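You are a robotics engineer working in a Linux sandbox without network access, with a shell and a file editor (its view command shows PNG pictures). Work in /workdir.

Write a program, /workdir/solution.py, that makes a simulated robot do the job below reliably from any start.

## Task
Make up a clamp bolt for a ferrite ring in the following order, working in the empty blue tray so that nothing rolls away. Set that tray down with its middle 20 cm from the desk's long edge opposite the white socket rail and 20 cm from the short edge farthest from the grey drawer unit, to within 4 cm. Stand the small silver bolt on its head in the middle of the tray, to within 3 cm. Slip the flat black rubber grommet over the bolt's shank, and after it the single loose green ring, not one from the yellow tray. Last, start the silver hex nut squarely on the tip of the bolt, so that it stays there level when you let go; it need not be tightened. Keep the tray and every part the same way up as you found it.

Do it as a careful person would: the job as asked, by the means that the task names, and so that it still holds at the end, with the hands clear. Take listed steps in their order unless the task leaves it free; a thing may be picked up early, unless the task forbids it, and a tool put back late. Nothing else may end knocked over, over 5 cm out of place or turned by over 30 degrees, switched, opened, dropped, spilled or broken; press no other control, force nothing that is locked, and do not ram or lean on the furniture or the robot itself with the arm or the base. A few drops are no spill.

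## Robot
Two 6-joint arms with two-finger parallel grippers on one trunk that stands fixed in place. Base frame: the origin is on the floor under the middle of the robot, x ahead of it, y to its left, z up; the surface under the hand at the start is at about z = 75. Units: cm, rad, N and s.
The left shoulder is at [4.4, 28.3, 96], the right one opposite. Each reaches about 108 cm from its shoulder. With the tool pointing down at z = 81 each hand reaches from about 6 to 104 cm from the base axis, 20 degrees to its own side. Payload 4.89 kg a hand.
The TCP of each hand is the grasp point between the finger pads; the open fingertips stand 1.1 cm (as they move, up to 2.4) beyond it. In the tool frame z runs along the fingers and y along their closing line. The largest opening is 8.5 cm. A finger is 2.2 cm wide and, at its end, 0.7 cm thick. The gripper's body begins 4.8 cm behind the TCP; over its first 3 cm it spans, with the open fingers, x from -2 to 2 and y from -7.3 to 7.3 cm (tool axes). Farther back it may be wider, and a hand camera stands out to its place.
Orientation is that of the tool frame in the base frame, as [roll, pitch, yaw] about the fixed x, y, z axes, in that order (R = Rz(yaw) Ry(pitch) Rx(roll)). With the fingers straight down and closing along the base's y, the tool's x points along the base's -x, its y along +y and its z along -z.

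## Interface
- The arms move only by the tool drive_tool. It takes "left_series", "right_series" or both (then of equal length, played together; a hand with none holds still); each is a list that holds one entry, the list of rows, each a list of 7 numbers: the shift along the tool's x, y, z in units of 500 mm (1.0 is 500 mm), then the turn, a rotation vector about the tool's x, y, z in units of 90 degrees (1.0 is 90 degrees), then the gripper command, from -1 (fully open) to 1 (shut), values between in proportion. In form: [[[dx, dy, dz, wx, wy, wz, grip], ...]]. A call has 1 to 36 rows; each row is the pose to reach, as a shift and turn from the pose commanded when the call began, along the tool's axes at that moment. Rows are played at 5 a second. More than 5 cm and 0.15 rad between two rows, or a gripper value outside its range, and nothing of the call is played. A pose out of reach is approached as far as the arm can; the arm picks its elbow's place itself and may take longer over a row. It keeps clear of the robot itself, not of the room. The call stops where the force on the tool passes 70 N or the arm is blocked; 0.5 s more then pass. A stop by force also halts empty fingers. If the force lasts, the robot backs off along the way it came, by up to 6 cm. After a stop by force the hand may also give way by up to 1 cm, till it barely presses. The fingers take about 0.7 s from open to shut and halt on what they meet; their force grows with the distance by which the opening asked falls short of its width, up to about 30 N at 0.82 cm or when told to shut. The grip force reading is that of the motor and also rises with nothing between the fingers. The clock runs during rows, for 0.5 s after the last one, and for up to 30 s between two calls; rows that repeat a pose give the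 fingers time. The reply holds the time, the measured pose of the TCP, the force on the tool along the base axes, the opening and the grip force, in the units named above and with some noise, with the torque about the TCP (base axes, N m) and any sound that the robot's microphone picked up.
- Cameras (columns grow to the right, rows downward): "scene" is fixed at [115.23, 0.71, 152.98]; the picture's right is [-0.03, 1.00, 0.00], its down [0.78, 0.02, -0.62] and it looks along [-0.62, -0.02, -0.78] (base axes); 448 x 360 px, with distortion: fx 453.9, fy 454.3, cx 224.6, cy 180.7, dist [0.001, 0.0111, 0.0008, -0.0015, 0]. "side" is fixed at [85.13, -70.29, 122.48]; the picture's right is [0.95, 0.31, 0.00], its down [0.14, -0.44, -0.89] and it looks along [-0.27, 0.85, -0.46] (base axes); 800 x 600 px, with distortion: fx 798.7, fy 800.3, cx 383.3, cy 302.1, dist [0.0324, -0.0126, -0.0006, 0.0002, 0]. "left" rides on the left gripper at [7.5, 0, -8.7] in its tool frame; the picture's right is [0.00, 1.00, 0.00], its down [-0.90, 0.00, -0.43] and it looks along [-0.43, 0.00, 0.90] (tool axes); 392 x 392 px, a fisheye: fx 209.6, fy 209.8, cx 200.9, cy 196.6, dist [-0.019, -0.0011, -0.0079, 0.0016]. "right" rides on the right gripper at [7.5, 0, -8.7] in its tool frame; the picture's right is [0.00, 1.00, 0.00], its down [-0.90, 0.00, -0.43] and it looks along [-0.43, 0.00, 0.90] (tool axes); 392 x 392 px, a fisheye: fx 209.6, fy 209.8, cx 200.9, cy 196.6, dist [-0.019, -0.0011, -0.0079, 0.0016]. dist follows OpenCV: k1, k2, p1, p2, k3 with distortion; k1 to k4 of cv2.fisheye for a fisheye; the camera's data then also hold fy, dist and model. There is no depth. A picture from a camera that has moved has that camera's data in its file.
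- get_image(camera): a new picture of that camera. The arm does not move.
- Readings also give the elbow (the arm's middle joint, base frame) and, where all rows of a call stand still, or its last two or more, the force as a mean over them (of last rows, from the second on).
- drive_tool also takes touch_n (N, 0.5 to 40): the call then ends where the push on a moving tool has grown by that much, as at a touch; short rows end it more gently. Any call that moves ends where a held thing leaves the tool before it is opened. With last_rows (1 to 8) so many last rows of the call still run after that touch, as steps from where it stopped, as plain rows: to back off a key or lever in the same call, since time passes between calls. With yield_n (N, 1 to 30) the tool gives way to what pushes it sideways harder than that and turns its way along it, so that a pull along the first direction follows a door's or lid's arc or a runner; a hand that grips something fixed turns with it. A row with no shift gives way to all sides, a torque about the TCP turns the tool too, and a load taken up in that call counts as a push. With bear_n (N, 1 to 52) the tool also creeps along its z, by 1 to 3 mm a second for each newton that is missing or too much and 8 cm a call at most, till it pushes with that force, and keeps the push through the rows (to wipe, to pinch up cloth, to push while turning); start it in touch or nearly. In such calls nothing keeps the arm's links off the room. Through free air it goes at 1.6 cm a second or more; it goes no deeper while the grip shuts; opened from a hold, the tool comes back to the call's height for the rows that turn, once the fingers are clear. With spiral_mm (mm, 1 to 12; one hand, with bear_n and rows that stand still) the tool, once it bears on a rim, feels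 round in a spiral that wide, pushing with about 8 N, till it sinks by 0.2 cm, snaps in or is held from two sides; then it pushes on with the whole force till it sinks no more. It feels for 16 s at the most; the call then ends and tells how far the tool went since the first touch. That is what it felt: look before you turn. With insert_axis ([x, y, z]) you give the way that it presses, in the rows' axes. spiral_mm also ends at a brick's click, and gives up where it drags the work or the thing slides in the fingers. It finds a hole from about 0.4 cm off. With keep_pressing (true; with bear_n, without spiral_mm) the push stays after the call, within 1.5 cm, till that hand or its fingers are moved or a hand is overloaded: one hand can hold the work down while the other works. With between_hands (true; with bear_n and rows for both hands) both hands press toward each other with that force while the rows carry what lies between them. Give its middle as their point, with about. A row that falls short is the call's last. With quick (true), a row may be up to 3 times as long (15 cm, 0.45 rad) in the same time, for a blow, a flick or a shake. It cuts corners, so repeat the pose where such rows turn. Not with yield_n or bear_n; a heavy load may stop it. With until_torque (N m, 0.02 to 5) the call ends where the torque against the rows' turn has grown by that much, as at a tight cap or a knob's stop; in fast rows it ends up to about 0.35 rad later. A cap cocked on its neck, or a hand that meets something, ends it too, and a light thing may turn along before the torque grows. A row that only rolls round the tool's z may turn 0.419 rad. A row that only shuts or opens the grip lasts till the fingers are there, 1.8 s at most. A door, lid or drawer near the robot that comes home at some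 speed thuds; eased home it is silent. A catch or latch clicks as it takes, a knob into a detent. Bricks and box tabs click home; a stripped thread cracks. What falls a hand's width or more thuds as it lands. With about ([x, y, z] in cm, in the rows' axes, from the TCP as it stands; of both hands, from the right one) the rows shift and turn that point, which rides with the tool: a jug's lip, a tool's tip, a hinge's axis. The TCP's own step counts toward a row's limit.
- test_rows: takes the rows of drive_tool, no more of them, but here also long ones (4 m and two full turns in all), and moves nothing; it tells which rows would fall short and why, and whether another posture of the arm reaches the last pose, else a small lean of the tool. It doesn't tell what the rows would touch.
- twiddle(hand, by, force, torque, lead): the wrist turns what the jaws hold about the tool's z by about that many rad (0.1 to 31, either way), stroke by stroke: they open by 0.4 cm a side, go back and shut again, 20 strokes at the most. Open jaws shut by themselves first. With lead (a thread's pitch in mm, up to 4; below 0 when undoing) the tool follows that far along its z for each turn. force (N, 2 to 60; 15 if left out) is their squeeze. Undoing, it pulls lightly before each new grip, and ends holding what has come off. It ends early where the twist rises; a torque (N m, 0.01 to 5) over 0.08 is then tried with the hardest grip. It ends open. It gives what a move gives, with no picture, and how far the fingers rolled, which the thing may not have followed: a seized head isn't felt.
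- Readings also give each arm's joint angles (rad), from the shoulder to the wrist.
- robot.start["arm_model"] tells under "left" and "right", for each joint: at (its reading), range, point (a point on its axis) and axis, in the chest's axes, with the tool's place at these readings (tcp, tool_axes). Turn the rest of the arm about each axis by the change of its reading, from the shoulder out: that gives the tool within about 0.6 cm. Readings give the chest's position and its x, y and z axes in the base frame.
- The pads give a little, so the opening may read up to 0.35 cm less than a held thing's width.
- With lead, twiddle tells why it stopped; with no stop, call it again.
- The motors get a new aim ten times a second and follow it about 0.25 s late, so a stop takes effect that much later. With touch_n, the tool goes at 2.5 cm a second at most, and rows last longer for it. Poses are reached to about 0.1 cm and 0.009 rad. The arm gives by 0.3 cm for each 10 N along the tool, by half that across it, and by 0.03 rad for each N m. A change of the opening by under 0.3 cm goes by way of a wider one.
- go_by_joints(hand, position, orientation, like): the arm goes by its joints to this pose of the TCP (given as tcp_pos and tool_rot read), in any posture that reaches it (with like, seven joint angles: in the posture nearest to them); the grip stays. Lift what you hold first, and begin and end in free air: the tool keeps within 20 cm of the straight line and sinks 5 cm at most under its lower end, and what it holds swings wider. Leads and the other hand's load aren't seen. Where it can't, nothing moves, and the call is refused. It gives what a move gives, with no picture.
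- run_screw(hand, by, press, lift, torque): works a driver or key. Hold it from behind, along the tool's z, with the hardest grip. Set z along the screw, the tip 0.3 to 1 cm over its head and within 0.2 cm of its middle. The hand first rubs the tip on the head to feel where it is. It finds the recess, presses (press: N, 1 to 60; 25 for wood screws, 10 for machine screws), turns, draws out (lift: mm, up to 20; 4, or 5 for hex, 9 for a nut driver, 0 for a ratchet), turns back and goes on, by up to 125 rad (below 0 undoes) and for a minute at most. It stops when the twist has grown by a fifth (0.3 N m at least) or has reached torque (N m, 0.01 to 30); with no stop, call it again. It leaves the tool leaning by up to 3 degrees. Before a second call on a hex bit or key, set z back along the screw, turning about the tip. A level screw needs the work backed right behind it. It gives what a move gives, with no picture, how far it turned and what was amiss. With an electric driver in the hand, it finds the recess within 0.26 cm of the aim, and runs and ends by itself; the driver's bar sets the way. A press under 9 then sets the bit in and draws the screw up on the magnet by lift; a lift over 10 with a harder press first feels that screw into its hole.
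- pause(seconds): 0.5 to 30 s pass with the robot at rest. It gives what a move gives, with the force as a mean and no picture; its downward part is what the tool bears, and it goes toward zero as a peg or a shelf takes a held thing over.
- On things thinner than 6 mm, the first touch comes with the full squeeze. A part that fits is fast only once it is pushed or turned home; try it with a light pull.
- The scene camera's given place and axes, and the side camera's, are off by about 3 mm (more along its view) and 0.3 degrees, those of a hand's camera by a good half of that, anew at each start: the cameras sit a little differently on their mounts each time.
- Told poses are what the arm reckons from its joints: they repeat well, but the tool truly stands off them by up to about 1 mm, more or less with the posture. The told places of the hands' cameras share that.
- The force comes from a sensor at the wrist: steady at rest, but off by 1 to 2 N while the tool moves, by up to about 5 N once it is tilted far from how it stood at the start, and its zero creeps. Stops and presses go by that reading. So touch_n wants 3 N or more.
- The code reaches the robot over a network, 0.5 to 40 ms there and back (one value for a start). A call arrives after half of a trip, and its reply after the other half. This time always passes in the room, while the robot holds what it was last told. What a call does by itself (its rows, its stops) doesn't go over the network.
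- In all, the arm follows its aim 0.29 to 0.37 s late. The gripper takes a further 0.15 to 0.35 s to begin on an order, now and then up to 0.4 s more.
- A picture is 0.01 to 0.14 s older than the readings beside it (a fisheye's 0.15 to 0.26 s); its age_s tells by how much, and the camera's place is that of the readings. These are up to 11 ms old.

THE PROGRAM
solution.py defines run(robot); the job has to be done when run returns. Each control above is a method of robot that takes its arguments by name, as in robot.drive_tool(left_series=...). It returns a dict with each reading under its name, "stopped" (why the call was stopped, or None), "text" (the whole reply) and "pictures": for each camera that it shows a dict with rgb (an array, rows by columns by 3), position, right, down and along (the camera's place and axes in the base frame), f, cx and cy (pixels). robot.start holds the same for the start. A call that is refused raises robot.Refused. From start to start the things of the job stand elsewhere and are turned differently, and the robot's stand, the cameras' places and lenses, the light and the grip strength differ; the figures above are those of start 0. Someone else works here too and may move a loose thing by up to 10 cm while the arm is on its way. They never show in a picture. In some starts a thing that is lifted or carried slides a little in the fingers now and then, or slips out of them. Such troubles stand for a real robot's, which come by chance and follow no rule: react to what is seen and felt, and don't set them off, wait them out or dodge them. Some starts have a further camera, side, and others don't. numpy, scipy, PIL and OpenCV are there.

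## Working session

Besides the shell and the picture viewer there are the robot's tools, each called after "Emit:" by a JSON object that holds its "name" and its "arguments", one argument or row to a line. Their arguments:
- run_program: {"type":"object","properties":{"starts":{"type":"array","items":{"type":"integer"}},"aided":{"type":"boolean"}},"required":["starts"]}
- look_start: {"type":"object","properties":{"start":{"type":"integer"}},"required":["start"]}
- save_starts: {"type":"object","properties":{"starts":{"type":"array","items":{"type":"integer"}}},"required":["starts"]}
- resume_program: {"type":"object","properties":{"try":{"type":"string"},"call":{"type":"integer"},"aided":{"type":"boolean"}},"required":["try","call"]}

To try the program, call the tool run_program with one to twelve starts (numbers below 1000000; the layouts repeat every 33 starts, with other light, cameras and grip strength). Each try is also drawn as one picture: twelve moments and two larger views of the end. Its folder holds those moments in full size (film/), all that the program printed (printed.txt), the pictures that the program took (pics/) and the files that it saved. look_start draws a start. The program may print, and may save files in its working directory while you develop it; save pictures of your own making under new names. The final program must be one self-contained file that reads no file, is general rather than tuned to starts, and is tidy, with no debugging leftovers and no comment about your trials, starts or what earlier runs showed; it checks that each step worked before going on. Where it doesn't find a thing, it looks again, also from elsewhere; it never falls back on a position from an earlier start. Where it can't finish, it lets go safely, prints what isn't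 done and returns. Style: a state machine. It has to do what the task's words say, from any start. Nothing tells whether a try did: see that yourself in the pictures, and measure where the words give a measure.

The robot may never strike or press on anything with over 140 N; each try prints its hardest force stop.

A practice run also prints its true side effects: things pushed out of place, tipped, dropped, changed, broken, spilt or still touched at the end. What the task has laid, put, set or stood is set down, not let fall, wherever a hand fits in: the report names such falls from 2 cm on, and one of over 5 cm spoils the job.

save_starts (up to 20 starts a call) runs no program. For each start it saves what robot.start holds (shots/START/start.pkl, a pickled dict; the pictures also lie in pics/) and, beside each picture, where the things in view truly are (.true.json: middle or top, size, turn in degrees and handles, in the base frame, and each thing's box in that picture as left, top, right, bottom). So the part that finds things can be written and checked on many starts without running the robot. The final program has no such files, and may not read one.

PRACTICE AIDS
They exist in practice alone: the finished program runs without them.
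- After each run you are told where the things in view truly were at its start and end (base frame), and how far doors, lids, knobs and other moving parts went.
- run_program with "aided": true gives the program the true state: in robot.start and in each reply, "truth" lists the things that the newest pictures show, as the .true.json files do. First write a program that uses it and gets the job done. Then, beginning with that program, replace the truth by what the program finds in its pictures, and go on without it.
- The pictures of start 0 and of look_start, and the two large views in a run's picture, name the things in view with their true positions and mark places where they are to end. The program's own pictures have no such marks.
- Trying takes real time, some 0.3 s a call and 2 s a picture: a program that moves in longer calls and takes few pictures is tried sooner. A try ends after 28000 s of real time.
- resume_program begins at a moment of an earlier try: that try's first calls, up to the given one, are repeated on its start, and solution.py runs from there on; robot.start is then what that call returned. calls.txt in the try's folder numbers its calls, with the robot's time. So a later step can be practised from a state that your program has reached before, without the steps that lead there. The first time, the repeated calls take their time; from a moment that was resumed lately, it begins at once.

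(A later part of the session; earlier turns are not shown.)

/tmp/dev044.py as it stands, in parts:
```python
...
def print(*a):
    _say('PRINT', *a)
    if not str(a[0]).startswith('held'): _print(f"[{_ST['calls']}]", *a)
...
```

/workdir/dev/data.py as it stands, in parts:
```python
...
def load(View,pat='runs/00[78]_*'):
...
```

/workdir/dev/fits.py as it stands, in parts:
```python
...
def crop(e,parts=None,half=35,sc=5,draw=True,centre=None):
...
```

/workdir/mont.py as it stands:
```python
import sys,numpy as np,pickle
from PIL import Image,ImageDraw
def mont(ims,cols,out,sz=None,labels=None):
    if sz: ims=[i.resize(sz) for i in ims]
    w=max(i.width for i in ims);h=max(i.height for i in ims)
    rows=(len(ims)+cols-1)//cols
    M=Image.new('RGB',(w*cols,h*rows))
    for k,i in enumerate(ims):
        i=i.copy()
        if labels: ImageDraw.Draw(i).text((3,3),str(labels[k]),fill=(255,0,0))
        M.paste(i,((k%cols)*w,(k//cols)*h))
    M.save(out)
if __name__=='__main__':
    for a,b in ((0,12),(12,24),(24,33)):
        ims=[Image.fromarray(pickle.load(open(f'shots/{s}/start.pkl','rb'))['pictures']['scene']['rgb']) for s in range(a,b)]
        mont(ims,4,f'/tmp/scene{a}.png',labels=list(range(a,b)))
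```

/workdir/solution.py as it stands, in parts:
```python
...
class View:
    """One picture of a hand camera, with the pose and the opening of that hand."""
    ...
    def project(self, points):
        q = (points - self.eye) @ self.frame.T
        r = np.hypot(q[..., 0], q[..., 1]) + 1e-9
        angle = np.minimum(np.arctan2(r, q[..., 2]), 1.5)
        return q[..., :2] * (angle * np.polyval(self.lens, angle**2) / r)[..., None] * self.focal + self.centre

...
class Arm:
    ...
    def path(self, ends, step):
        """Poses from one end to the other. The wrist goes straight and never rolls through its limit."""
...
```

Emit:
{"name": "run_program", "arguments": {
  "starts": [684,685,686,687,688,689,690,691,692,693,694]
}}

```text
start 684: the program ran to its end; ended at 718 s after 274 calls; force stops 0; side effects: none; picture: runs/052_start684/film.png
truly, at the start (base frame, cm): blue board tray middle [95.3, 42.3, 76.1], turned -86.0 degrees; M6 bolt middle [98.8, 22.9, 76.0], turned -16.0 degrees; blue board tray top [95.3, 42.3, 75.2], turned -86.0 degrees; rubber grommet middle [86.7, 18.1, 75.2], turned -144.0 degrees; green ferrite ring middle [69.8, 20.0, 75.5], turned -30.0 degrees; M6 nut middle [78.2, -13.3, 75.2], turned -109.0 degrees; brass spacer middle [90.6, 4.2, 75.5], turned -135.0 degrees
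truly, at the end (base frame, cm): blue board tray middle [66.8, -3.2, 76.1], turned -146.0 degrees; M6 bolt middle [66.7, -3.4, 76.2], turned -33.0 degrees; blue board tray top [66.8, -3.2, 75.2], turned -146.0 degrees; rubber grommet middle [66.7, -3.4, 75.9], turned 37.0 degrees; green ferrite ring middle [66.7, -3.4, 76.6], turned -39.0 degrees; M6 nut middle [66.7, -3.4, 77.5], turned -150.0 degrees
truly, parts that move: bench supply voltage knob turns from 0 (shut) to 270 (open) degrees: 0 at the start, 0 to 0 on the way, 0 at the end; bench supply current limit knob turns from 0 (shut) to 270 (open) degrees: 135 at the start, 135 to 135 on the way, 135 at the end; bench supply power button slides from 0 (shut) to 2 (open) mm: -0 at the start, -0 to -0 on the way, -0 at the end; kit tester function knob turns from 0 (shut) to 270 (open) degrees: 0 at the start, 0 to 0 on the way, 0 at the end; pulse rate knob turns from 0 (shut) to 270 (open) degrees: 0 at the start, 0 to 0 on the way, 0 at the end

start 685: the program ran to its end; ended at 667 s after 272 calls; force stops 0; side effects: none; picture: runs/052_start685/film.png
truly, at the start (base frame, cm): blue board tray middle [101.8, 37.5, 76.1], turned 1.0 degrees; desk top top [120.2, 21.2, 75.0], turned -135.0 degrees; M6 bolt middle [67.2, 6.1, 76.0], turned 172.0 degrees; blue board tray top [101.8, 37.5, 75.2], turned 1.0 degrees; rubber grommet middle [71.8, 5.9, 75.2], turned 73.0 degrees; green ferrite ring middle [92.8, -14.3, 75.5], turned 118.0 degrees; M6 nut middle [55.9, -18.1, 75.2], turned -60.0 degrees; green plug middle [83.6, -35.4, 75.3], turned -98.0 degrees; driver board middle [90.9, -35.0, 76.0], turned 47.0 degrees; gate transformer board middle [83.8, -44.4, 76.4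], turned 40.0 degrees; 4A gate lead plug middle [95.1, -31.7, 75.3], turned -155.0 degrees; brass spacer middle [93.4, -5.7, 75.5], turned -135.0 degrees; 3A gate lead plug middle [96.4, -32.3, 75.3], turned -178.0 degrees; power bridge board middle [95.4, -40.5, 77.8], turned 45.0 degrees; 2A gate lead plug middle [98.0, -31.1, 75.3], turned 7.0 degrees; number 4 gate lead middle [99.9, -23.5, 75.2]
truly, at the end (base frame, cm): blue board tray middle [63.3, -6.5, 76.1], turned -18.0 degrees; desk top top [120.2, 21.2, 75.0], turned -135.0 degrees; M6 bolt middle [63.1, -6.1, 76.2], turned 175.0 degrees; blue board tray top [63.3, -6.5, 75.2], turned -18.0 degrees; rubber grommet middle [63.1, -6.1, 75.9], turned 37.0 degrees; green ferrite ring middle [63.1, -6.1, 76.6], turned 88.0 degrees; M6 nut middle [63.1, -6.1, 77.5], turned 21.0 degrees
truly, parts that move: bench supply voltage knob turns from 0 (shut) to 270 (open) degrees: 0 at the start, 0 to 0 on the way, 0 at the end; bench supply current limit knob turns from 0 (shut) to 270 (open) degrees: 135 at the start, 135 to 135 on the way, 135 at the end; bench supply power button slides from 0 (shut) to 2 (open) mm: -0 at the start, -0 to -0 on the way, -0 at the end; kit tester function knob turns from 0 (shut) to 270 (open) degrees: 0 at the start, 0 to 0 on the way, 0 at the end; yellow-ringed fibre plug's bayonet sleeve turns from 90 (shut) to 0 (open) degrees: 0 at the start, 0 to 0 on the way, 0 at the end; tone generator pitch knob turns from 0 (shut) to 270 (open) degrees: 0 at the start, 0 to 0 on the way, 0 at the end

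start 686: the program ran to its end; ended at 1856 s after 813 calls; force stops 0; side effects: none; picture: runs/052_start686/film.png
truly, at the start (base frame, cm): blue board tray middle [63.5, 12.2, 76.1], turned 46.0 degrees; desk top top [116.7, 17.7, 75.0], turned -135.0 degrees; M6 bolt middle [76.3, 3.6, 76.0], turned -128.0 degrees; blue board tray top [63.5, 12.2, 75.2], turned 46.0 degrees; rubber grommet middle [89.2, 1.5, 75.2], turned -102.0 degrees; green ferrite ring middle [86.3, -16.7, 75.5], turned -3.0 degrees; M6 nut middle [84.2, -34.6, 75.2], turned -95.0 degrees; green plug middle [80.0, -38.9, 75.3], turned -98.0 degrees; gate transformer board middle [80.3, -47.9, 76.4], turned 40.0 degrees; transformer wire middle [82.1, -43.1, 75.3]; transformer wire middle [82.3, -43.0, 75.3]; blue plug middle [79.7, -52.3, 76.0], turned -131.0 degrees; driver board middle [87.3, -38.5, 76.0], turned 47.0 degrees; red pulse box middle [86.0, -52.7, 76.1], turned 45.0 degrees; power bridge board middle [91.9, -44.1, 77.8], turned 45.0 degrees; 4A gate lead plug middle [91.6, -35.3, 75.3], turned -155.0 degrees
truly, at the end (base frame, cm): blue board tray middle [60.0, -10.8, 76.1], turned -4.0 degrees; desk top top [116.7, 17.7, 75.0], turned -135.0 degrees; M6 bolt middle [59.8, -11.0, 76.2], turned -145.0 degrees; blue board tray top [60.0, -10.8, 75.2], turned -4.0 degrees; rubber grommet middle [83.0, -1.1, 75.8], turned -147.0 degrees; green ferrite ring middle [86.3, -16.7, 75.5], turned -3.0 degrees; M6 nut middle [84.2, -34.6, 75.2], turned -95.0 degrees; blue plug middle [79.7, -52.3, 76.0], turned -131.0 degrees; gate transformer board middle [80.3, -47.9, 76.4], turned 40.0 degrees; green plug middle [80.0, -38.9, 75.3], turned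 -98.0 degrees; transformer wire middle [82.1, -43.1, 75.3]; transformer wire middle [82.3, -43.0, 75.3]
truly, parts that move: bench supply voltage knob turns from 0 (shut) to 270 (open) degrees: 0 at the start, 0 to 0 on the way, 0 at the end; bench supply current limit knob turns from 0 (shut) to 270 (open) degrees: 135 at the start, 135 to 135 on the way, 135 at the end; bench supply power button slides from 0 (shut) to 2 (open) mm: -0 at the start, -0 to -0 on the way, -0 at the end; kit tester function knob turns from 0 (shut) to 270 (open) degrees: 0 at the start, 0 to 0 on the way, 0 at the end; pulse rate knob turns from 0 (shut) to 270 (open) degrees: 0 at the start, 0 to 0 on the way, 0 at the end; yellow-ringed fibre plug's bayonet sleeve turns from 90 (shut) to 0 (open) degrees: 0 at the start, 0 to 0 on the way, 0 at the end; pulse width knob turns from 0 (shut) to 270 (open) degrees: 0 at the start, 0 to 0 on the way, 0 at the end; pulse box power button slides from 0 (shut) to 2 (open) mm: -0 at the start, -0 to -0 on the way, -0 at the end
ADD_GROMMET: the load slipped out of the fingers
ADD_GROMMET: the grommet is nowhere to be seen
ADD_GROMMET: the grommet is nowhere to be seen
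ADD_GROMMET: the grommet is nowhere to be seen
ADD_GROMMET: the grommet is nowhere to be seen
ADD_GROMMET: the grommet is nowhere to be seen
ADD_GROMMET: the grommet is nowhere to be seen
ADD_GROMMET: the grommet is nowhere to be seen
ADD_GROMMET: the grommet is nowhere to be seen
Giving up at LET_GO.
Not done: grommet, ring, nut

start 687: the program ran to its end; ended at 708 s after 280 calls; force stops 0; side effects: none; picture: runs/052_start687/film.png
truly, at the start (base frame, cm): blue board tray middle [70.8, -0.4, 76.1], turned -42.0 degrees; M6 bolt middle [86.4, -16.4, 76.0], turned -128.0 degrees; blue board tray top [70.8, -0.4, 75.2], turned -42.0 degrees; rubber grommet middle [75.3, 28.6, 75.2], turned 52.0 degrees; green ferrite ring middle [84.9, -9.8, 75.5], turned -12.0 degrees; M6 nut middle [58.5, -19.9, 75.2], turned -74.0 degrees; green plug middle [83.6, -35.4, 75.3], turned -98.0 degrees; transformer wire middle [85.6, -39.5, 75.3]; transformer wire middle [85.9, -39.5, 75.3]; driver board middle [90.8, -35.0, 76.0], turned 47.0 degrees; gate transformer board middle [83.8, -44.4, 76.4], turned 40.0 degrees; 4A gate lead plug middle [95.1, -31.8, 75.3], turned -155.0 degrees; power bridge board middle [95.4, -40.6, 77.8], turned 45.0 degrees; brass spacer middle [87.8, -5.6, 75.5], turned -135.0 degrees; red pulse box middle [89.5, -49.2, 76.1], turned 45.0 degrees; number 4 gate lead middle [99.9, -23.5, 75.2]
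truly, at the end (base frame, cm): blue board tray middle [63.5, -6.6, 76.1], turned -42.0 degrees; desk top top [120.2, 21.2, 75.0], turned -135.0 degrees; M6 bolt middle [63.5, -6.6, 76.2], turned -152.0 degrees; blue board tray top [63.5, -6.6, 75.2], turned -42.0 degrees; rubber grommet middle [63.4, -6.6, 75.9], turned 38.0 degrees; green ferrite ring middle [63.5, -6.6, 76.6], turned -12.0 degrees; M6 nut middle [63.5, -6.7, 77.5], turned 20.0 degrees
truly, parts that move: bench supply voltage knob turns from 0 (shut) to 270 (open) degrees: 0 at the start, 0 to 0 on the way, 0 at the end; bench supply current limit knob turns from 0 (shut) to 270 (open) degrees: 135 at the start, 135 to 135 on the way, 135 at the end; bench supply power button slides from 0 (shut) to 2 (open) mm: -0 at the start, -0 to -0 on the way, -0 at the end; kit tester function knob turns from 0 (shut) to 270 (open) degrees: 0 at the start, 0 to 0 on the way, 0 at the end; pulse rate knob turns from 0 (shut) to 270 (open) degrees: 0 at the start, 0 to 0 on the way, 0 at the end; yellow-ringed fibre plug's bayonet sleeve turns from 90 (shut) to 0 (open) degrees: 0 at the start, 0 to 0 on the way, 0 at the end
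STAND_BOLT: the load slipped out of the fingers
ADD_GROMMET: the load slipped out of the fingers

start 688: the program ran to its end; ended at 537 s after 207 calls; force stops 0; side effects: none; picture: runs/052_start688/film.png
truly, at the start (base frame, cm): blue board tray middle [82.0, 25.4, 76.1], turned 165.0 degrees; desk top top [120.2, 21.2, 75.0], turned -135.0 degrees; M6 bolt middle [90.9, 8.1, 76.0], turned -99.0 degrees; blue board tray top [82.0, 25.4, 75.2], turned 165.0 degrees; rubber grommet middle [79.3, -0.1, 75.2], turned -50.0 degrees; green ferrite ring middle [61.9, 8.2, 75.5], turned 103.0 degrees; M6 nut middle [80.3, -32.6, 75.2], turned -45.0 degrees; green plug middle [83.6, -35.4, 75.3], turned -98.0 degrees; transformer wire middle [85.6, -39.5, 75.3]; transformer wire middle [85.9, -39.5, 75.3]; driver dust cap middle [88.3, -37.3, 75.8], turned -43.0 degrees; brass spacer middle [87.5, 0.2, 75.5], turned -135.0 degrees; driver board middle [90.8, -35.0, 76.0], turned 47.0 degrees; gate transformer board middle [83.8, -44.4, 76.4], turned 40.0 degrees; blue plug middle [83.3, -48.8, 76.0], turned -131.0 degrees; 4A gate lead plug middle [95.1, -31.8, 75.3], turned -155.0 degrees
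truly, at the end (base frame, cm): blue board tray middle [63.4, -6.9, 76.1], turned 145.0 degrees; desk top top [120.2, 21.2, 75.0], turned -135.0 degrees; M6 bolt middle [63.3, -6.8, 76.2], turned -99.0 degrees; blue board tray top [63.4, -6.9, 75.2], turned 145.0 degrees; rubber grommet middle [63.3, -6.8, 75.9], turned 10.0 degrees; green ferrite ring middle [63.3, -6.8, 76.6], turned 83.0 degrees; M6 nut middle [63.3, -6.8, 77.5], turned 80.0 degrees; blue plug middle [83.3, -48.8, 76.0], turned -131.0 degrees; yellow plug middle [83.4, -48.9, 75.3], turned 48.0 degrees
truly, parts that move: bench supply voltage knob turns from 0 (shut) to 270 (open) degrees: 0 at the start, 0 to 0 on the way, 0 at the end; bench supply current limit knob turns from 0 (shut) to 270 (open) degrees: 135 at the start, 135 to 135 on the way, 135 at the end; bench supply power button slides from 0 (shut) to 2 (open) mm: -0 at the start, -0 to -0 on the way, -0 at the end; kit tester function knob turns from 0 (shut) to 270 (open) degrees: 0 at the start, 0 to 0 on the way, 0 at the end

start 689: the program ran to its end; ended at 830 s after 314 calls; force stops 0; side effects: none; picture: runs/052_start689/film.png
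truly, at the start (base frame, cm): blue board tray middle [67.8, 10.3, 76.1], turned 48.0 degrees; M6 bolt middle [87.3, -21.4, 76.0], turned 68.0 degrees; blue board tray top [67.8, 10.3, 75.2], turned 48.0 degrees; rubber grommet middle [90.2, -11.4, 75.2], turned 110.0 degrees; green ferrite ring middle [81.9, -26.7, 75.5], turned -106.0 degrees; M6 nut middle [56.6, -13.6, 75.2], turned 169.0 degrees; green plug middle [87.1, -31.9, 75.3], turned -98.0 degrees; gate transformer board middle [87.4, -40.8, 76.4], turned 40.0 degrees; transformer wire middle [89.1, -36.0, 75.3]; transformer wire middle [89.4, -35.9, 75.3]; driver dust cap middle [91.8, -33.8, 75.8], turned -43.0 degrees; pulse rate knob middle [90.0, -46.3, 76.2], turned to 0.0 degrees (shut 0.0, open 270.0); brass spacer middle [85.6, -7.7, 75.5], turned -135.0 degrees; pulse width knob middle [91.1, -47.5, 76.2], turned to 0.0 degrees (shut 0.0, open 270.0); driver board middle [94.4, -31.5, 76.0], turned 47.0 degrees; red pulse box middle [93.1, -45.6, 76.1], turned 45.0 degrees
truly, at the end (base frame, cm): blue board tray middle [66.7, -3.4, 76.1], turned 19.0 degrees; desk top top [123.7, 24.8, 75.0], turned -135.0 degrees; M6 bolt middle [66.3, -3.8, 76.2], turned 105.0 degrees; blue board tray top [66.7, -3.4, 75.2], turned 19.0 degrees; rubber grommet middle [66.3, -3.8, 75.9], turned 156.0 degrees; green ferrite ring middle [66.3, -3.8, 76.6], turned -86.0 degrees; M6 nut middle [66.3, -3.8, 77.5], turned 140.0 degrees
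truly, parts that move: pulse rate knob turns from 0 (shut) to 270 (open) degrees: 0 at the start, 0 to 0 on the way, 0 at the end; pulse width knob turns from 0 (shut) to 270 (open) degrees: 0 at the start, 0 to 0 on the way, 0 at the end; bench supply current limit knob turns from 0 (shut) to 270 (open) degrees: 135 at the start, 135 to 135 on the way, 135 at the end; bench supply voltage knob turns from 0 (shut) to 270 (open) degrees: 0 at the start, 0 to 0 on the way, 0 at the end; bench supply power button slides from 0 (shut) to 2 (open) mm: -0 at the start, -0 to -0 on the way, -0 at the end; kit tester function knob turns from 0 (shut) to 270 (open) degrees: 0 at the start, 0 to 0 on the way, 0 at the end

start 690: the program ran to its end; ended at 804 s after 323 calls; force stops 0; side effects: none; picture: runs/052_start690/film.png
truly, at the start (base frame, cm): blue board tray middle [88.8, 26.7, 76.1], turned 166.0 degrees; desk top top [120.2, 21.2, 75.0], turned -135.0 degrees; M6 bolt middle [82.0, 13.9, 76.0], turned -96.0 degrees; blue board tray top [88.8, 26.7, 75.2], turned 166.0 degrees; rubber grommet middle [80.2, 3.3, 75.2], turned 7.0 degrees; green ferrite ring middle [94.8, -6.6, 75.5], turned -143.0 degrees; M6 nut middle [76.4, -32.2, 75.2], turned -175.0 degrees; green plug middle [83.6, -35.4, 75.3], turned -98.0 degrees; brass spacer middle [84.4, -9.0, 75.5], turned -135.0 degrees; transformer wire middle [85.6, -39.5, 75.3]; transformer wire middle [85.9, -39.4, 75.3]; driver dust cap middle [88.3, -37.3, 75.8], turned -43.0 degrees; gate transformer board middle [83.8, -44.4, 76.4], turned 40.0 degrees; driver board middle [90.9, -35.0, 76.0], turned 47.0 degrees; blue plug middle [83.3, -48.8, 76.0], turned -131.0 degrees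; 4A gate lead plug middle [95.1, -31.7, 75.3], turned -155.0 degrees
truly, at the end (base frame, cm): blue board tray middle [63.3, -6.6, 76.1], turned 146.0 degrees; desk top top [120.2, 21.2, 75.0], turned -135.0 degrees; M6 bolt middle [62.9, -6.5, 76.2], turned 127.0 degrees; blue board tray top [63.3, -6.6, 75.2], turned 146.0 degrees; rubber grommet middle [62.8, -6.5, 75.9], turned -25.0 degrees; green ferrite ring middle [62.9, -6.5, 76.6], turned -134.0 degrees; M6 nut middle [62.9, -6.5, 77.5], turned -100.0 degrees; blue plug middle [83.3, -48.8, 76.0], turned -131.0 degrees
truly, parts that move: bench supply voltage knob turns from 0 (shut) to 270 (open) degrees: 0 at the start, 0 to 0 on the way, 0 at the end; bench supply current limit knob turns from 0 (shut) to 270 (open) degrees: 135 at the start, 135 to 135 on the way, 135 at the end; bench supply power button slides from 0 (shut) to 2 (open) mm: -0 at the start, -0 to -0 on the way, -0 at the end; kit tester function knob turns from 0 (shut) to 270 (open) degrees: 0 at the start, 0 to 0 on the way, 0 at the end; yellow-ringed fibre plug's bayonet sleeve turns from 90 (shut) to 0 (open) degrees: 0 at the start, 0 to 0 on the way, 0 at the end; pulse width knob turns from 0 (shut) to 270 (open) degrees: 0 at the start, 0 to 0 on the way, 0 at the end; pulse rate knob turns from 0 (shut) to 270 (open) degrees: 0 at the start, 0 to 0 on the way, 0 at the end
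STAND_BOLT: the load slipped out of the fingers
STAND_BOLT: the load slipped out of the fingers

start 691: the program ran to its end; ended at 850 s after 336 calls; force stops 0; side effects: none; picture: runs/052_start691/film.png
truly, at the start (base frame, cm): blue board tray middle [85.8, 26.9, 76.1], turned -139.0 degrees; desk top top [120.2, 21.2, 75.0], turned -135.0 degrees; M6 bolt middle [77.6, -21.1, 76.0], turned -28.0 degrees; blue board tray top [85.8, 26.9, 75.2], turned -139.0 degrees; rubber grommet middle [76.6, 9.0, 75.2], turned -107.0 degrees; green ferrite ring middle [88.4, -30.1, 75.5], turned 135.0 degrees; M6 nut middle [94.3, -20.7, 75.2], turned -2.0 degrees; green plug middle [83.6, -35.4, 75.3], turned -98.0 degrees; transformer wire middle [85.6, -39.5, 75.3]; transformer wire middle [85.9, -39.5, 75.3]; gate transformer board middle [83.8, -44.4, 76.4], turned 40.0 degrees; driver dust cap middle [88.3, -37.3, 75.8], turned -43.0 degrees; driver board middle [90.8, -35.0, 76.0], turned 47.0 degrees; 4A gate lead plug middle [95.1, -31.8, 75.3], turned -155.0 degrees; power bridge board middle [95.4, -40.6, 77.8], turned 45.0 degrees; 3A gate lead plug middle [96.4, -32.3, 75.3], turned -178.0 degrees
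truly, at the end (base frame, cm): blue board tray middle [63.3, -6.9, 76.1], turned -179.0 degrees; desk top top [120.2, 21.2, 75.0], turned -135.0 degrees; M6 bolt middle [63.5, -6.8, 76.2], turned 3.0 degrees; blue board tray top [63.3, -6.9, 75.2], turned -179.0 degrees; rubber grommet middle [63.4, -6.8, 75.9], turned -151.0 degrees; green ferrite ring middle [63.5, -6.8, 76.6], turned 165.0 degrees; M6 nut middle [63.5, -6.8, 77.5], turned 120.0 degrees; blue plug middle [83.3, -48.8, 76.0], turned -131.0 degrees
truly, parts that move: bench supply voltage knob turns from 0 (shut) to 270 (open) degrees: 0 at the start, 0 to 0 on the way, 0 at the end; bench supply current limit knob turns from 0 (shut) to 270 (open) degrees: 135 at the start, 135 to 135 on the way, 135 at the end; bench supply power button slides from 0 (shut) to 2 (open) mm: -0 at the start, -0 to -0 on the way, -0 at the end; kit tester function knob turns from 0 (shut) to 270 (open) degrees: 0 at the start, 0 to 0 on the way, 0 at the end; yellow-ringed fibre plug's bayonet sleeve turns from 90 (shut) to 0 (open) degrees: 0 at the start, 0 to 0 on the way, 0 at the end
ADD_GROMMET: the grommet did not come down onto its seat

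start 692: the program ran to its end; ended at 816 s after 318 calls; force stops 0; side effects: none; picture: runs/052_start692/film.png
truly, at the start (base frame, cm): blue board tray middle [85.2, 21.3, 76.1], turned -62.0 degrees; desk top top [120.2, 14.2, 75.0], turned -135.0 degrees; M6 bolt middle [86.3, 0.7, 76.0], turned 124.0 degrees; blue board tray top [85.2, 21.3, 75.2], turned -62.0 degrees; rubber grommet middle [79.2, -3.5, 75.2], turned -84.0 degrees; green ferrite ring middle [70.6, -3.7, 75.5], turned 67.0 degrees; M6 nut middle [72.0, -25.4, 75.2], turned -112.0 degrees; brass spacer middle [83.7, -16.7, 75.5], turned -135.0 degrees; transformer wire middle [85.6, -46.6, 75.3]; transformer wire middle [85.9, -46.5, 75.3]; gate transformer board middle [83.9, -51.4, 76.4], turned 40.0 degrees; driver board middle [90.9, -42.1, 76.0], turned 47.0 degrees; 4A gate lead plug middle [95.1, -38.8, 75.3], turned -155.0 degrees; power bridge board middle [95.4, -47.6, 77.8], turned 45.0 degrees; red pulse box middle [89.6, -56.2, 76.1], turned 45.0 degrees; 2A gate lead plug middle [98.0, -38.2, 75.3], turned 7.0 degrees
truly, at the end (base frame, cm): blue board tray middle [63.9, -14.8, 76.1], turned -42.0 degrees; desk top top [120.2, 14.2, 75.0], turned -135.0 degrees; M6 bolt middle [63.8, -15.0, 76.2], turned 44.0 degrees; blue board tray top [63.9, -14.8, 75.2], turned -42.0 degrees; rubber grommet middle [63.8, -15.0, 75.9], turned -119.0 degrees; green ferrite ring middle [63.9, -15.0, 76.6], turned 66.0 degrees; M6 nut middle [63.7, -15.0, 77.5], turned -50.0 degrees; gate transformer board middle [83.9, -51.4, 76.4], turned 40.0 degrees
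truly, parts that move: bench supply current limit knob turns from 0 (shut) to 270 (open) degrees: 135 at the start, 135 to 135 on the way, 135 at the end; bench supply power button slides from 0 (shut) to 2 (open) mm: -0 at the start, -0 to -0 on the way, -0 at the end; kit tester function knob turns from 0 (shut) to 270 (open) degrees: 0 at the start, 0 to 0 on the way, 0 at the end; bench supply voltage knob turns from 0 (shut) to 270 (open) degrees: 0 at the start, 0 to 0 on the way, 0 at the end; pulse rate knob turns from 0 (shut) to 270 (open) degrees: 0 at the start, 0 to 0 on the way, 0 at the end
STAND_BOLT: the load slipped out of the fingers
ADD_RING: the ring is no longer where it was

start 693: the program ran to its end; ended at 561 s after 223 calls; force stops 0; side effects: none; picture: runs/052_start693/film.png
truly, at the start (base frame, cm): blue board tray middle [76.2, 15.3, 76.1], turned -121.0 degrees; M6 bolt middle [85.6, 3.4, 76.0], turned 61.0 degrees; blue board tray top [76.2, 15.3, 75.2], turned -121.0 degrees; rubber grommet middle [68.4, 4.8, 75.2], turned -36.0 degrees; green ferrite ring middle [82.4, -0.3, 75.5], turned -39.0 degrees; M6 nut middle [84.6, -18.4, 75.2], turned 61.0 degrees; green plug middle [83.6, -35.4, 75.3], turned -98.0 degrees; brass spacer middle [84.8, -8.5, 75.5], turned -135.0 degrees; transformer wire middle [85.6, -39.5, 75.3]; transformer wire middle [85.9, -39.4, 75.3]; driver dust cap middle [88.3, -37.3, 75.8], turned -43.0 degrees; driver board middle [90.9, -35.0, 76.0], turned 47.0 degrees; gate transformer board middle [83.8, -44.4, 76.4], turned 40.0 degrees; blue plug middle [83.3, -48.8, 76.0], turned -131.0 degrees; 4A gate lead plug middle [95.1, -31.7, 75.3], turned -155.0 degrees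; power bridge board middle [95.4, -40.5, 77.8], turned 45.0 degrees
truly, at the end (base frame, cm): blue board tray middle [63.6, -6.7, 76.1], turned 169.0 degrees; desk top top [120.2, 21.2, 75.0], turned -135.0 degrees; M6 bolt middle [63.6, -6.6, 76.2], turned -8.0 degrees; blue board tray top [63.6, -6.7, 75.2], turned 169.0 degrees; rubber grommet middle [63.6, -6.6, 75.9], turned 5.0 degrees; green ferrite ring middle [63.6, -6.5, 76.6], turned -39.0 degrees; M6 nut middle [63.6, -6.6, 77.5], turned 140.0 degrees; blue plug middle [83.3, -48.8, 76.0], turned -131.0 degrees
truly, parts that move: bench supply voltage knob turns from 0 (shut) to 270 (open) degrees: 0 at the start, 0 to 0 on the way, 0 at the end; bench supply current limit knob turns from 0 (shut) to 270 (open) degrees: 135 at the start, 135 to 135 on the way, 135 at the end; bench supply power button slides from 0 (shut) to 2 (open) mm: -0 at the start, -0 to -0 on the way, -0 at the end; kit tester function knob turns from 0 (shut) to 270 (open) degrees: 0 at the start, 0 to 0 on the way, 0 at the end; yellow-ringed fibre plug's bayonet sleeve turns from 90 (shut) to 0 (open) degrees: 0 at the start, 0 to 0 on the way, 0 at the end; pulse width knob turns from 0 (shut) to 270 (open) degrees: 0 at the start, 0 to 0 on the way, 0 at the end; pulse rate knob turns from 0 (shut) to 270 (open) degrees: 0 at the start, 0 to 0 on the way, 0 at the end

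start 694: the program ran to its end; ended at 581 s after 228 calls; force stops 0; side effects: none; picture: runs/052_start694/film.png
truly, at the start (base frame, cm): blue board tray middle [64.5, 6.8, 76.1], turned -112.0 degrees; M6 bolt middle [75.9, -14.3, 76.0], turned -100.0 degrees; blue board tray top [64.5, 6.8, 75.2], turned -112.0 degrees; rubber grommet middle [82.6, 0.1, 75.2], turned -77.0 degrees; green ferrite ring middle [84.7, -12.6, 75.5], turned 86.0 degrees; M6 nut middle [52.2, -19.4, 75.2], turned 152.0 degrees; green plug middle [83.6, -35.4, 75.3], turned -98.0 degrees; gate transformer board middle [83.8, -44.4, 76.4], turned 40.0 degrees; transformer wire middle [85.6, -39.5, 75.3]; transformer wire middle [85.9, -39.5, 75.3]; blue plug middle [83.3, -48.8, 76.0], turned -131.0 degrees; driver board middle [90.8, -35.0, 76.0], turned 47.0 degrees; red pulse box middle [89.5, -49.2, 76.1], turned 45.0 degrees; power bridge board middle [95.4, -40.6, 77.8], turned 45.0 degrees; 4A gate lead plug middle [95.1, -31.8, 75.3], turned -155.0 degrees; overcurrent sense lead middle [89.9, -52.6, 75.5]
truly, at the end (base frame, cm): blue board tray middle [63.7, -7.3, 76.1], turned -172.0 degrees; desk top top [120.2, 21.2, 75.0], turned -135.0 degrees; M6 bolt middle [63.7, -7.8, 76.2], turned -76.0 degrees; blue board tray top [63.7, -7.3, 75.2], turned -172.0 degrees; rubber grommet middle [63.7, -7.8, 75.9], turned -34.0 degrees; green ferrite ring middle [63.8, -7.7, 76.6], turned 97.0 degrees; M6 nut middle [63.6, -7.8, 77.5], turned 80.0 degrees; blue plug middle [83.3, -48.8, 76.0], turned -131.0 degrees
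truly, parts that move: bench supply current limit knob turns from 0 (shut) to 270 (open) degrees: 135 at the start, 135 to 135 on the way, 135 at the end; bench supply voltage knob turns from 0 (shut) to 270 (open) degrees: 0 at the start, 0 to 0 on the way, 0 at the end; bench supply power button slides from 0 (shut) to 2 (open) mm: -0 at the start, -0 to -0 on the way, -0 at the end; kit tester function knob turns from 0 (shut) to 270 (open) degrees: 0 at the start, 0 to 0 on the way, 0 at the end; yellow-ringed fibre plug's bayonet sleeve turns from 90 (shut) to 0 (open) degrees: 0 at the start, 0 to 0 on the way, 0 at the end
SET_TRAY: the tray is no longer where it was
SET_TRAY: the load slipped out of the fingers
```

```bash
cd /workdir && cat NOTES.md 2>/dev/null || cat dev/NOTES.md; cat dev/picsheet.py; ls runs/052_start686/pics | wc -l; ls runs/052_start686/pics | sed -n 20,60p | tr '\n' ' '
```

```text
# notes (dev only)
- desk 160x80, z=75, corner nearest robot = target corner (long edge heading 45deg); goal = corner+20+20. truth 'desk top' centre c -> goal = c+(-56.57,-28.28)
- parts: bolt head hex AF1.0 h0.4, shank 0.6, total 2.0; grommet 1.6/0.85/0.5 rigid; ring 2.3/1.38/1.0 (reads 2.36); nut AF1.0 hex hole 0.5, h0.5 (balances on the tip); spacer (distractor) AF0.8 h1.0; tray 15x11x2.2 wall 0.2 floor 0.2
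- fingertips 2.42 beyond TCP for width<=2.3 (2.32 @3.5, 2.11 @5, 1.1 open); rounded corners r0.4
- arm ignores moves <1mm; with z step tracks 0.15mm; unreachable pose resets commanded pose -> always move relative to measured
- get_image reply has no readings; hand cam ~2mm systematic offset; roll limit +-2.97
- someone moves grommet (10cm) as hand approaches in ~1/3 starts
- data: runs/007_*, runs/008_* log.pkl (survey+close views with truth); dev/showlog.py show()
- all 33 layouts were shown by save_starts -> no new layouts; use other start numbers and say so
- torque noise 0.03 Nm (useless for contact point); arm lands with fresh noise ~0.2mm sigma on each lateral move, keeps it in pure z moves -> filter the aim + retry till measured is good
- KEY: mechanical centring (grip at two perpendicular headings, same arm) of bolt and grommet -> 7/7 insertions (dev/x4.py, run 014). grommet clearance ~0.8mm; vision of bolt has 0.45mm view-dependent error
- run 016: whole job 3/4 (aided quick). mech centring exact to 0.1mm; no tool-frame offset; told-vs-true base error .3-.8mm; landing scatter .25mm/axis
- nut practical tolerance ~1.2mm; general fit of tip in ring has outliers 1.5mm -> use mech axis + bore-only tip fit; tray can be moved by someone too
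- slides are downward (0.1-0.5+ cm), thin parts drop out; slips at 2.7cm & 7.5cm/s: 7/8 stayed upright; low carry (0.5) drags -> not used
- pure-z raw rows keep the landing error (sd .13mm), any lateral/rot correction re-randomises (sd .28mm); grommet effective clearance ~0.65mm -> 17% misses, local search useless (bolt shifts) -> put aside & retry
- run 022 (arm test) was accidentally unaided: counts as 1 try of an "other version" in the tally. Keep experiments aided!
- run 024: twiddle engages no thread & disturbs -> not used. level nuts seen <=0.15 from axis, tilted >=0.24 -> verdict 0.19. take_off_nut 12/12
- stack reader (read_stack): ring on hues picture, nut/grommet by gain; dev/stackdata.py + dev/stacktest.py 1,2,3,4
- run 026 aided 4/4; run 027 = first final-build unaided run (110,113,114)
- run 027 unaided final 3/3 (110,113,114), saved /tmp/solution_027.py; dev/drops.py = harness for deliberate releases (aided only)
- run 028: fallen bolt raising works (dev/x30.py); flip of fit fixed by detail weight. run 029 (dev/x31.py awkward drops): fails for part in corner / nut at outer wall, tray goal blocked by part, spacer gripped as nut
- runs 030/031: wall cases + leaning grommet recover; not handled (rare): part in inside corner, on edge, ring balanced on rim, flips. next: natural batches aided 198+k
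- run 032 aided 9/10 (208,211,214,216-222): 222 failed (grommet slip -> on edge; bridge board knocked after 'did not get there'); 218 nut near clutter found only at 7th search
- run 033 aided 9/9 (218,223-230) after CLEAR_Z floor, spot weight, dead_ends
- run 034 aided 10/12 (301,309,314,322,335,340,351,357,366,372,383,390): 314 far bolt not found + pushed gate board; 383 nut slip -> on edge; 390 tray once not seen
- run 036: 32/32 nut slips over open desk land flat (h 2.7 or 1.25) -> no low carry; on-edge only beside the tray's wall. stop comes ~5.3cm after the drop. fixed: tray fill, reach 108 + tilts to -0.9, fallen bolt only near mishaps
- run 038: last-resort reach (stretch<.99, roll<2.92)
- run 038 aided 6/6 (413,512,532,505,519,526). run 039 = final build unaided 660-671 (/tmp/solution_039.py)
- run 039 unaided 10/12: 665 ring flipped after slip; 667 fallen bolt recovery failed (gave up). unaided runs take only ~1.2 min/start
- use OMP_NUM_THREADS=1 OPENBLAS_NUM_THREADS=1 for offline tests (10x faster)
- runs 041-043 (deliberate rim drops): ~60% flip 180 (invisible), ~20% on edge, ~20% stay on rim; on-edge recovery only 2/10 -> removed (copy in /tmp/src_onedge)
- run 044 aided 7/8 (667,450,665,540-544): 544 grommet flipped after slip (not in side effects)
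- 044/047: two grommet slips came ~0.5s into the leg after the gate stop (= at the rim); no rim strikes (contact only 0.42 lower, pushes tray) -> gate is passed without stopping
import sys,glob,json; sys.path.insert(0,'/workdir')
import numpy as np
from PIL import Image
from mont import mont
run,a,b=sys.argv[1],int(sys.argv[2]),int(sys.argv[3]); crop=len(sys.argv)>4
fs=sorted((f for f in glob.glob(f'runs/{run}/pics/*.png') if not f.split('/')[-1].startswith('000')),key=lambda f:int(f.split('/')[-1].split('_')[0]))
print(len(fs))
ims=[];lab=[]
for f in fs[a:b]:
    im=Image.open(f).convert('RGB')
    ims.append(im.crop((110,110,290,290)).resize((300,300),Image.BICUBIC) if crop else im.resize((300,300))); lab.append(f.split('/')[-1][:-4])
mont(ims,5,'/tmp/v.png',labels=lab)
692
017_left.png 020_left.json 020_left.png 022_left.json 022_left.png 026_right.json 026_right.png 029_right.json 029_right.png 031_right.json 031_right.png 034_right.json 034_right.png 036_right.json 036_right.png 039_right.json 039_right.png 041_right.json 041_right.png 044_right.json 044_right.png 048_left.json 048_left.png 052_left.json 052_left.png 067_left.json 067_left.png 069_left.json 069_left.png 073_left.json 073_left.png 090_left.json 090_left.png 095_right.json 095_right.png 098_right.json 098_right.png 103_right.json 103_right.png 106_right.json 106_right.png 
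```

View /workdir/runs/052_start686/film.png

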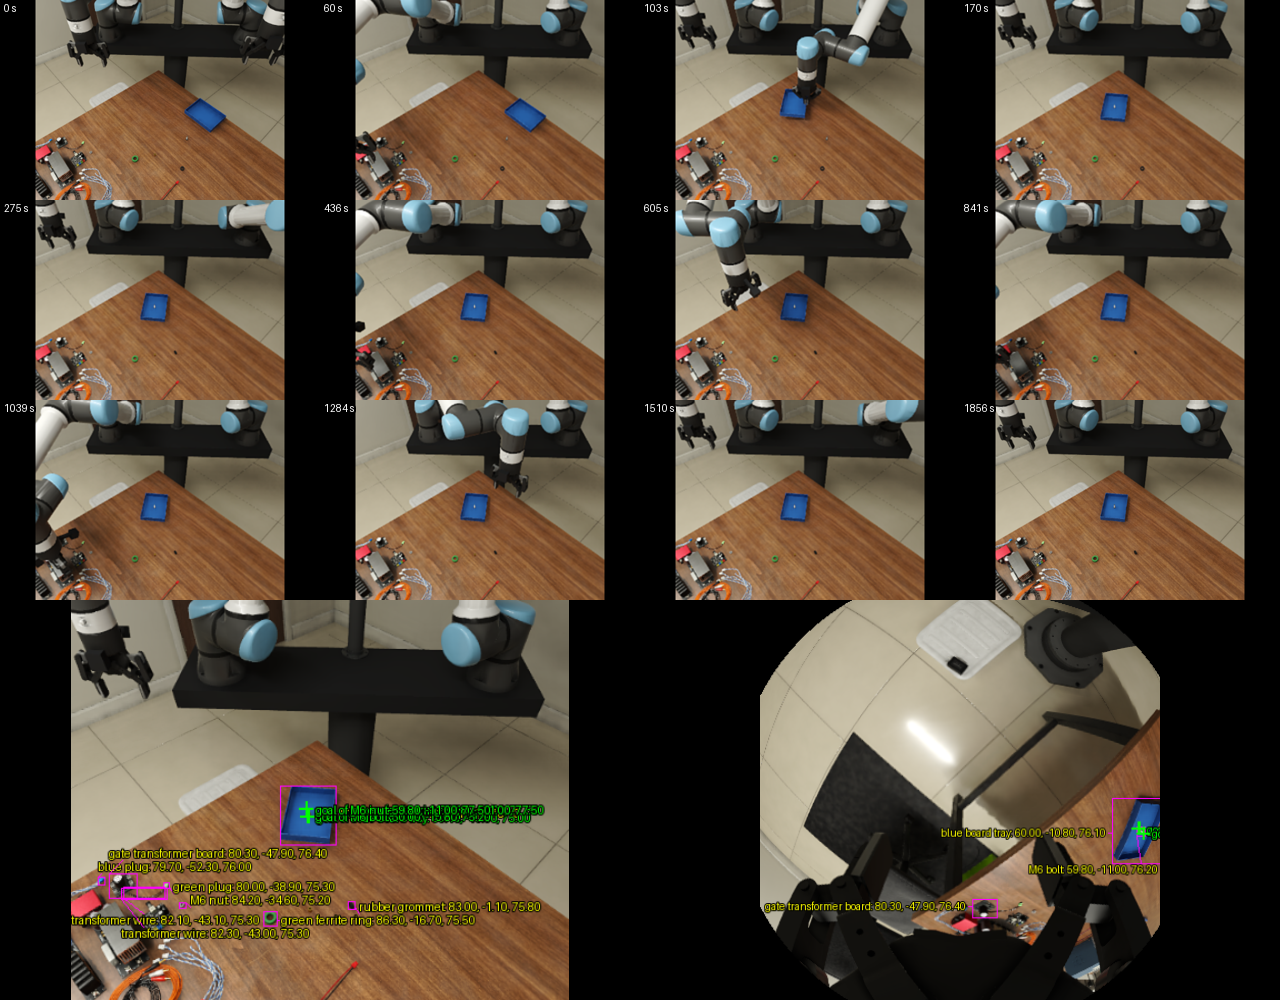

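```bash
cd /workdir && python - <<'E'
import sys,glob,json; sys.path.insert(0,'/workdir')
import numpy as np
from PIL import Image
from mont import mont
import solution as S
fs=sorted((f for f in glob.glob('runs/052_start686/pics/*.png') if not f.split('/')[-1].startswith('000')),key=lambda f:int(f.split('/')[-1].split('_')[0]))
ims=[];lab=[]
for f in fs:
    j=json.load(open(f[:-4]+'.json')); n=int(f.split('/')[-1].split('_')[0])
    if n<150: continue
    j['rgb']=np.array(Image.open(f).convert('RGB'))
    try: v=S.View(j,np.zeros(3),np.eye(3),8.5)
    except KeyError: print(j.keys()); break
    p=np.array([83,-1.1,75.8]); d=np.linalg.norm(p-v.eye); uv=v.project(p)
    if d<21 and len(ims)<12 and 40<uv[0]<350 and 40<uv[1]<300:
        ims.append(Image.fromarray(j['rgb']).crop((int(uv[0])-30,int(uv[1])-30,int(uv[0])+30,int(uv[1])+30)).resize((200,200),Image.BICUBIC)); lab.append(f.split('/')[-1][:-4])
mont(ims,6,'/tmp/v.png',labels=lab)
E
sed -n '150,185p' runs/052_start686/calls.txt | tr '\n' ';'; diff src/g_job.py /tmp/src_onedge/g_job.py; diff src/a_head.py /tmp/src_onedge/a_head.py; diff src/d_match.py /tmp/src_onedge/d_match.py
```

```text
150 333.1 s drive_tool;151 333.1 s get_image;152 336.9 s drive_tool;153 336.9 s get_image;154 339.6 s drive_tool;155 339.6 s get_image;156 344.5 s drive_tool;157 349.0 s drive_tool;158 349.0 s get_image;159 352.6 s drive_tool;160 352.6 s get_image;161 355.8 s drive_tool;162 355.8 s get_image;163 362.0 s drive_tool;164 367.7 s drive_tool;165 367.7 s get_image;166 370.5 s drive_tool;167 370.5 s get_image;168 373.4 s drive_tool;169 373.4 s get_image;170 376.1 s drive_tool;171 376.1 s get_image;172 379.3 s drive_tool;173 379.4 s get_image;174 386.1 s drive_tool;175 392.4 s drive_tool;176 392.4 s get_image;177 397.4 s drive_tool;178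 397.4 s get_image;179 402.5 s drive_tool;180 407.2 s drive_tool;181 407.2 s get_image;182 413.3 s drive_tool;183 419.0 s drive_tool;184 419.0 s get_image;185 423.5 s drive_tool;48c48
<     if part.fallen:
---
>     if part.kind == "fallen bolt":
49a50,51
>     if part.fallen:
>         return [(part.yaw + np.pi / 2, width)]
71a74,77
>     @property
>     def name(self):
>         return self.kind.split()[-1]
> 
96,97c102
<     TRIES = 20  # of each state
<     SCANS = 15  # of the whole desk
---
>     TRIES = 10
103d107
<         self.scans = 0
133,134c137
<             tries = self.TRIES * (5 if state in (State.INSPECT, State.LET_GO) else 1)
<             if self.tries[state] > tries or self.scans > self.SCANS:
---
>             if self.tries[state] > self.TRIES * (5 if state in (State.INSPECT, State.LET_GO) else 1):
156a160,162
>     def may_have_fallen(self, kind, xy):
>         return any(apart(xy, place) < 15 for place in self.mishaps) or kind == "bolt" and self.in_tray(xy)
> 
230d235
<         self.scans += 1
255c260
<         """The loose part of this kind and the obstacles around it, from a close look."""
---
>         """The loose part of this kind, upright or fallen, and the obstacles around it, from a close look."""
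265,266c270,271
<                 if kind == "bolt" and (z == TRAY_FLOOR or any(apart(seed, place) < 15 for place in self.mishaps)):
<                     likely.append("fallen bolt")
---
>                 if self.may_have_fallen(kind, seed):
>                     likely.append(f"fallen {kind}")
268c273
<                 if part and name_of(part.kind) == kind and all(apart(part.xy, p.xy) > 0.7 for p in self.stack):
---
>                 if part and part.name == kind and all(apart(part.xy, fitted.xy) > 0.7 for fitted in self.stack):
357c362
<         grips = (Grip(arm, bolt.yaw, GRIPS["bolt"][0], RAISING_TILTS[0], 0.3) for arm in self.arms)
---
>         grips = (Grip(arm, bolt.yaw, GRIPS["bolt"][0], TILT_LIMITS[0], 0.3) for arm in self.arms)
380c385
<                 self.whereabouts.pop(name_of(part.kind), None)
---
>                 self.whereabouts.pop(part.name, None)
392c397
<         self.whereabouts[name_of(hold.kind)] = xy
---
>         self.whereabouts[hold.name] = xy
395d399
<         via = []
400,401c404,407
<             via = [pose.shifted(self.tray.place(gate) - xy)]
<         arm.move(pose, 1.2, [p for p in via if arm.strain(p) < LAST_RESORT])
---
>             outside = pose.shifted(self.tray.place(gate) - xy)
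>             if arm.strain(outside) < LAST_RESORT:
>                 arm.move(outside, 1.2)
>         arm.move(pose, 1.2)
434a441,449
>     def lay_flat(self, part, obstacles):
>         """Lay down a part that has tipped off the tray's rim onto its edge, and so has its top away from that wall.
>         It is let go leaning over to the side that the hand heads for."""
>         wall = min(tray_walls(self.tray), key=lambda point: apart(point, part.xy))
>         if turned(wall - part.xy, -part.yaw)[1] < 0:
>             part = replace(part, yaw=part.yaw + np.pi)
>         self.pick(part, self.any_grip(part, obstacles))
>         self.put_in_tray(ASIDE, tilt=TILT_LIMITS[0])
> 
512c527
<             self.put_in_tray(MIDDLE, tilt=RAISING_TILTS[1])
---
>             self.put_in_tray(MIDDLE, tilt=TILT_LIMITS[1])
521a537,539
>         if part.fallen:
>             self.lay_flat(part, obstacles)
>             return State.INSPECT
585c603
<             self.whereabouts[name_of(hold.kind)] = arm.tcp[:2]
---
>             self.whereabouts[hold.name] = arm.tcp[:2]
32c32
< RAISING_TILTS = -0.95, 0.5  # of the hand, as it takes up a fallen bolt and as it stands it on its head
---
> TILT_LIMITS = -0.95, 0.5  # how far a hand can lean with its fingertips on the ground
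51a52,57
>     def on_edge(self):
>         """Its shape when it stands on its edge, as a pile of boxes."""
>         r = self.radius * (1.08 if self.sides else 1.0)
>         return tuple(Prism(4, self.top / 2, 0.0, self.radius * foot, self.radius * top, (-r * half, r * half))
>                      for foot, top, half in ((0.1, 0.5, 0.65), (0.5, 1.5, 0.98), (1.5, 1.95, 0.65)))
> 
70a77
> SHAPES.update({f"fallen {kind}": SHAPES[kind][0].on_edge() for kind in ("grommet", "ring", "nut")})
72c79,80
< LEAST_MATCH = {"bolt": 0.63, "grommet": 0.45, "ring": 0.45, "nut": 0.63, "spacer": 0.45, "fallen bolt": 0.7}
---
> LEAST_MATCH = {"bolt": 0.63, "grommet": 0.45, "ring": 0.45, "nut": 0.63, "spacer": 0.45,
>                "fallen bolt": 0.7, "fallen grommet": 0.65, "fallen ring": 0.65, "fallen nut": 0.8}
80a89,91
>     "fallen grommet": (1.58, 0.12, 3.5),
>     "fallen ring": (2.42, 0.3, 3.5),
>     "fallen nut": (1.08, 0.08, 3.5),
91,94d101
< 
< 
< def name_of(kind):
<     return kind.split()[-1]
6c6
<     yaw: float = 0.0  # where a corner of its hexagon points, or the tip of a fallen bolt
---
>     yaw: float = 0.0  # where a corner of its hexagon points, or the length of a fallen part
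9a10,13
>     def name(self):
>         return self.kind.split()[-1]
> 
>     @property
11c15
<         return self.kind == "fallen bolt"
---
>         return self.kind != self.name
24a29,30
>         if parts[0].kind in ("fallen grommet", "fallen ring"):  # dark and narrow, like the tray's wall
>             view = view.evenly_blue()
116c122
<     weights = detail**0.6 if lead.fallen else 1.0  # or else a long part is matched to one end of itself
---
>     weights = detail**0.6 if sides == 4 else 1.0  # or else a long part is matched to one end of itself
120c126
<     if lead.fallen and not swing:  # a glaring head suits any yaw, so the shank is sought all around it
---
>     if lead.kind == "fallen bolt" and not swing:  # a glaring head suits any yaw, so the shank is sought all around it
160c166
<     if part.kind == "ring":
---
>     if part.name == "ring":
163c169
<     if part.kind == "grommet" and part.z > DESK_Z:
---
>     if part.name == "grommet" and part.z > DESK_Z:
165c171
<     if part.kind == "grommet":
---
>     if part.name == "grommet":
167c173
<     if part.kind == "spacer":
---
>     if part.name == "spacer":
183c189
<     best = max(fits, key=lambda p: p.match, default=None)
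---
>     best = max(fits, key=lambda p: p.match - 0.04 * p.fallen, default=None)
```

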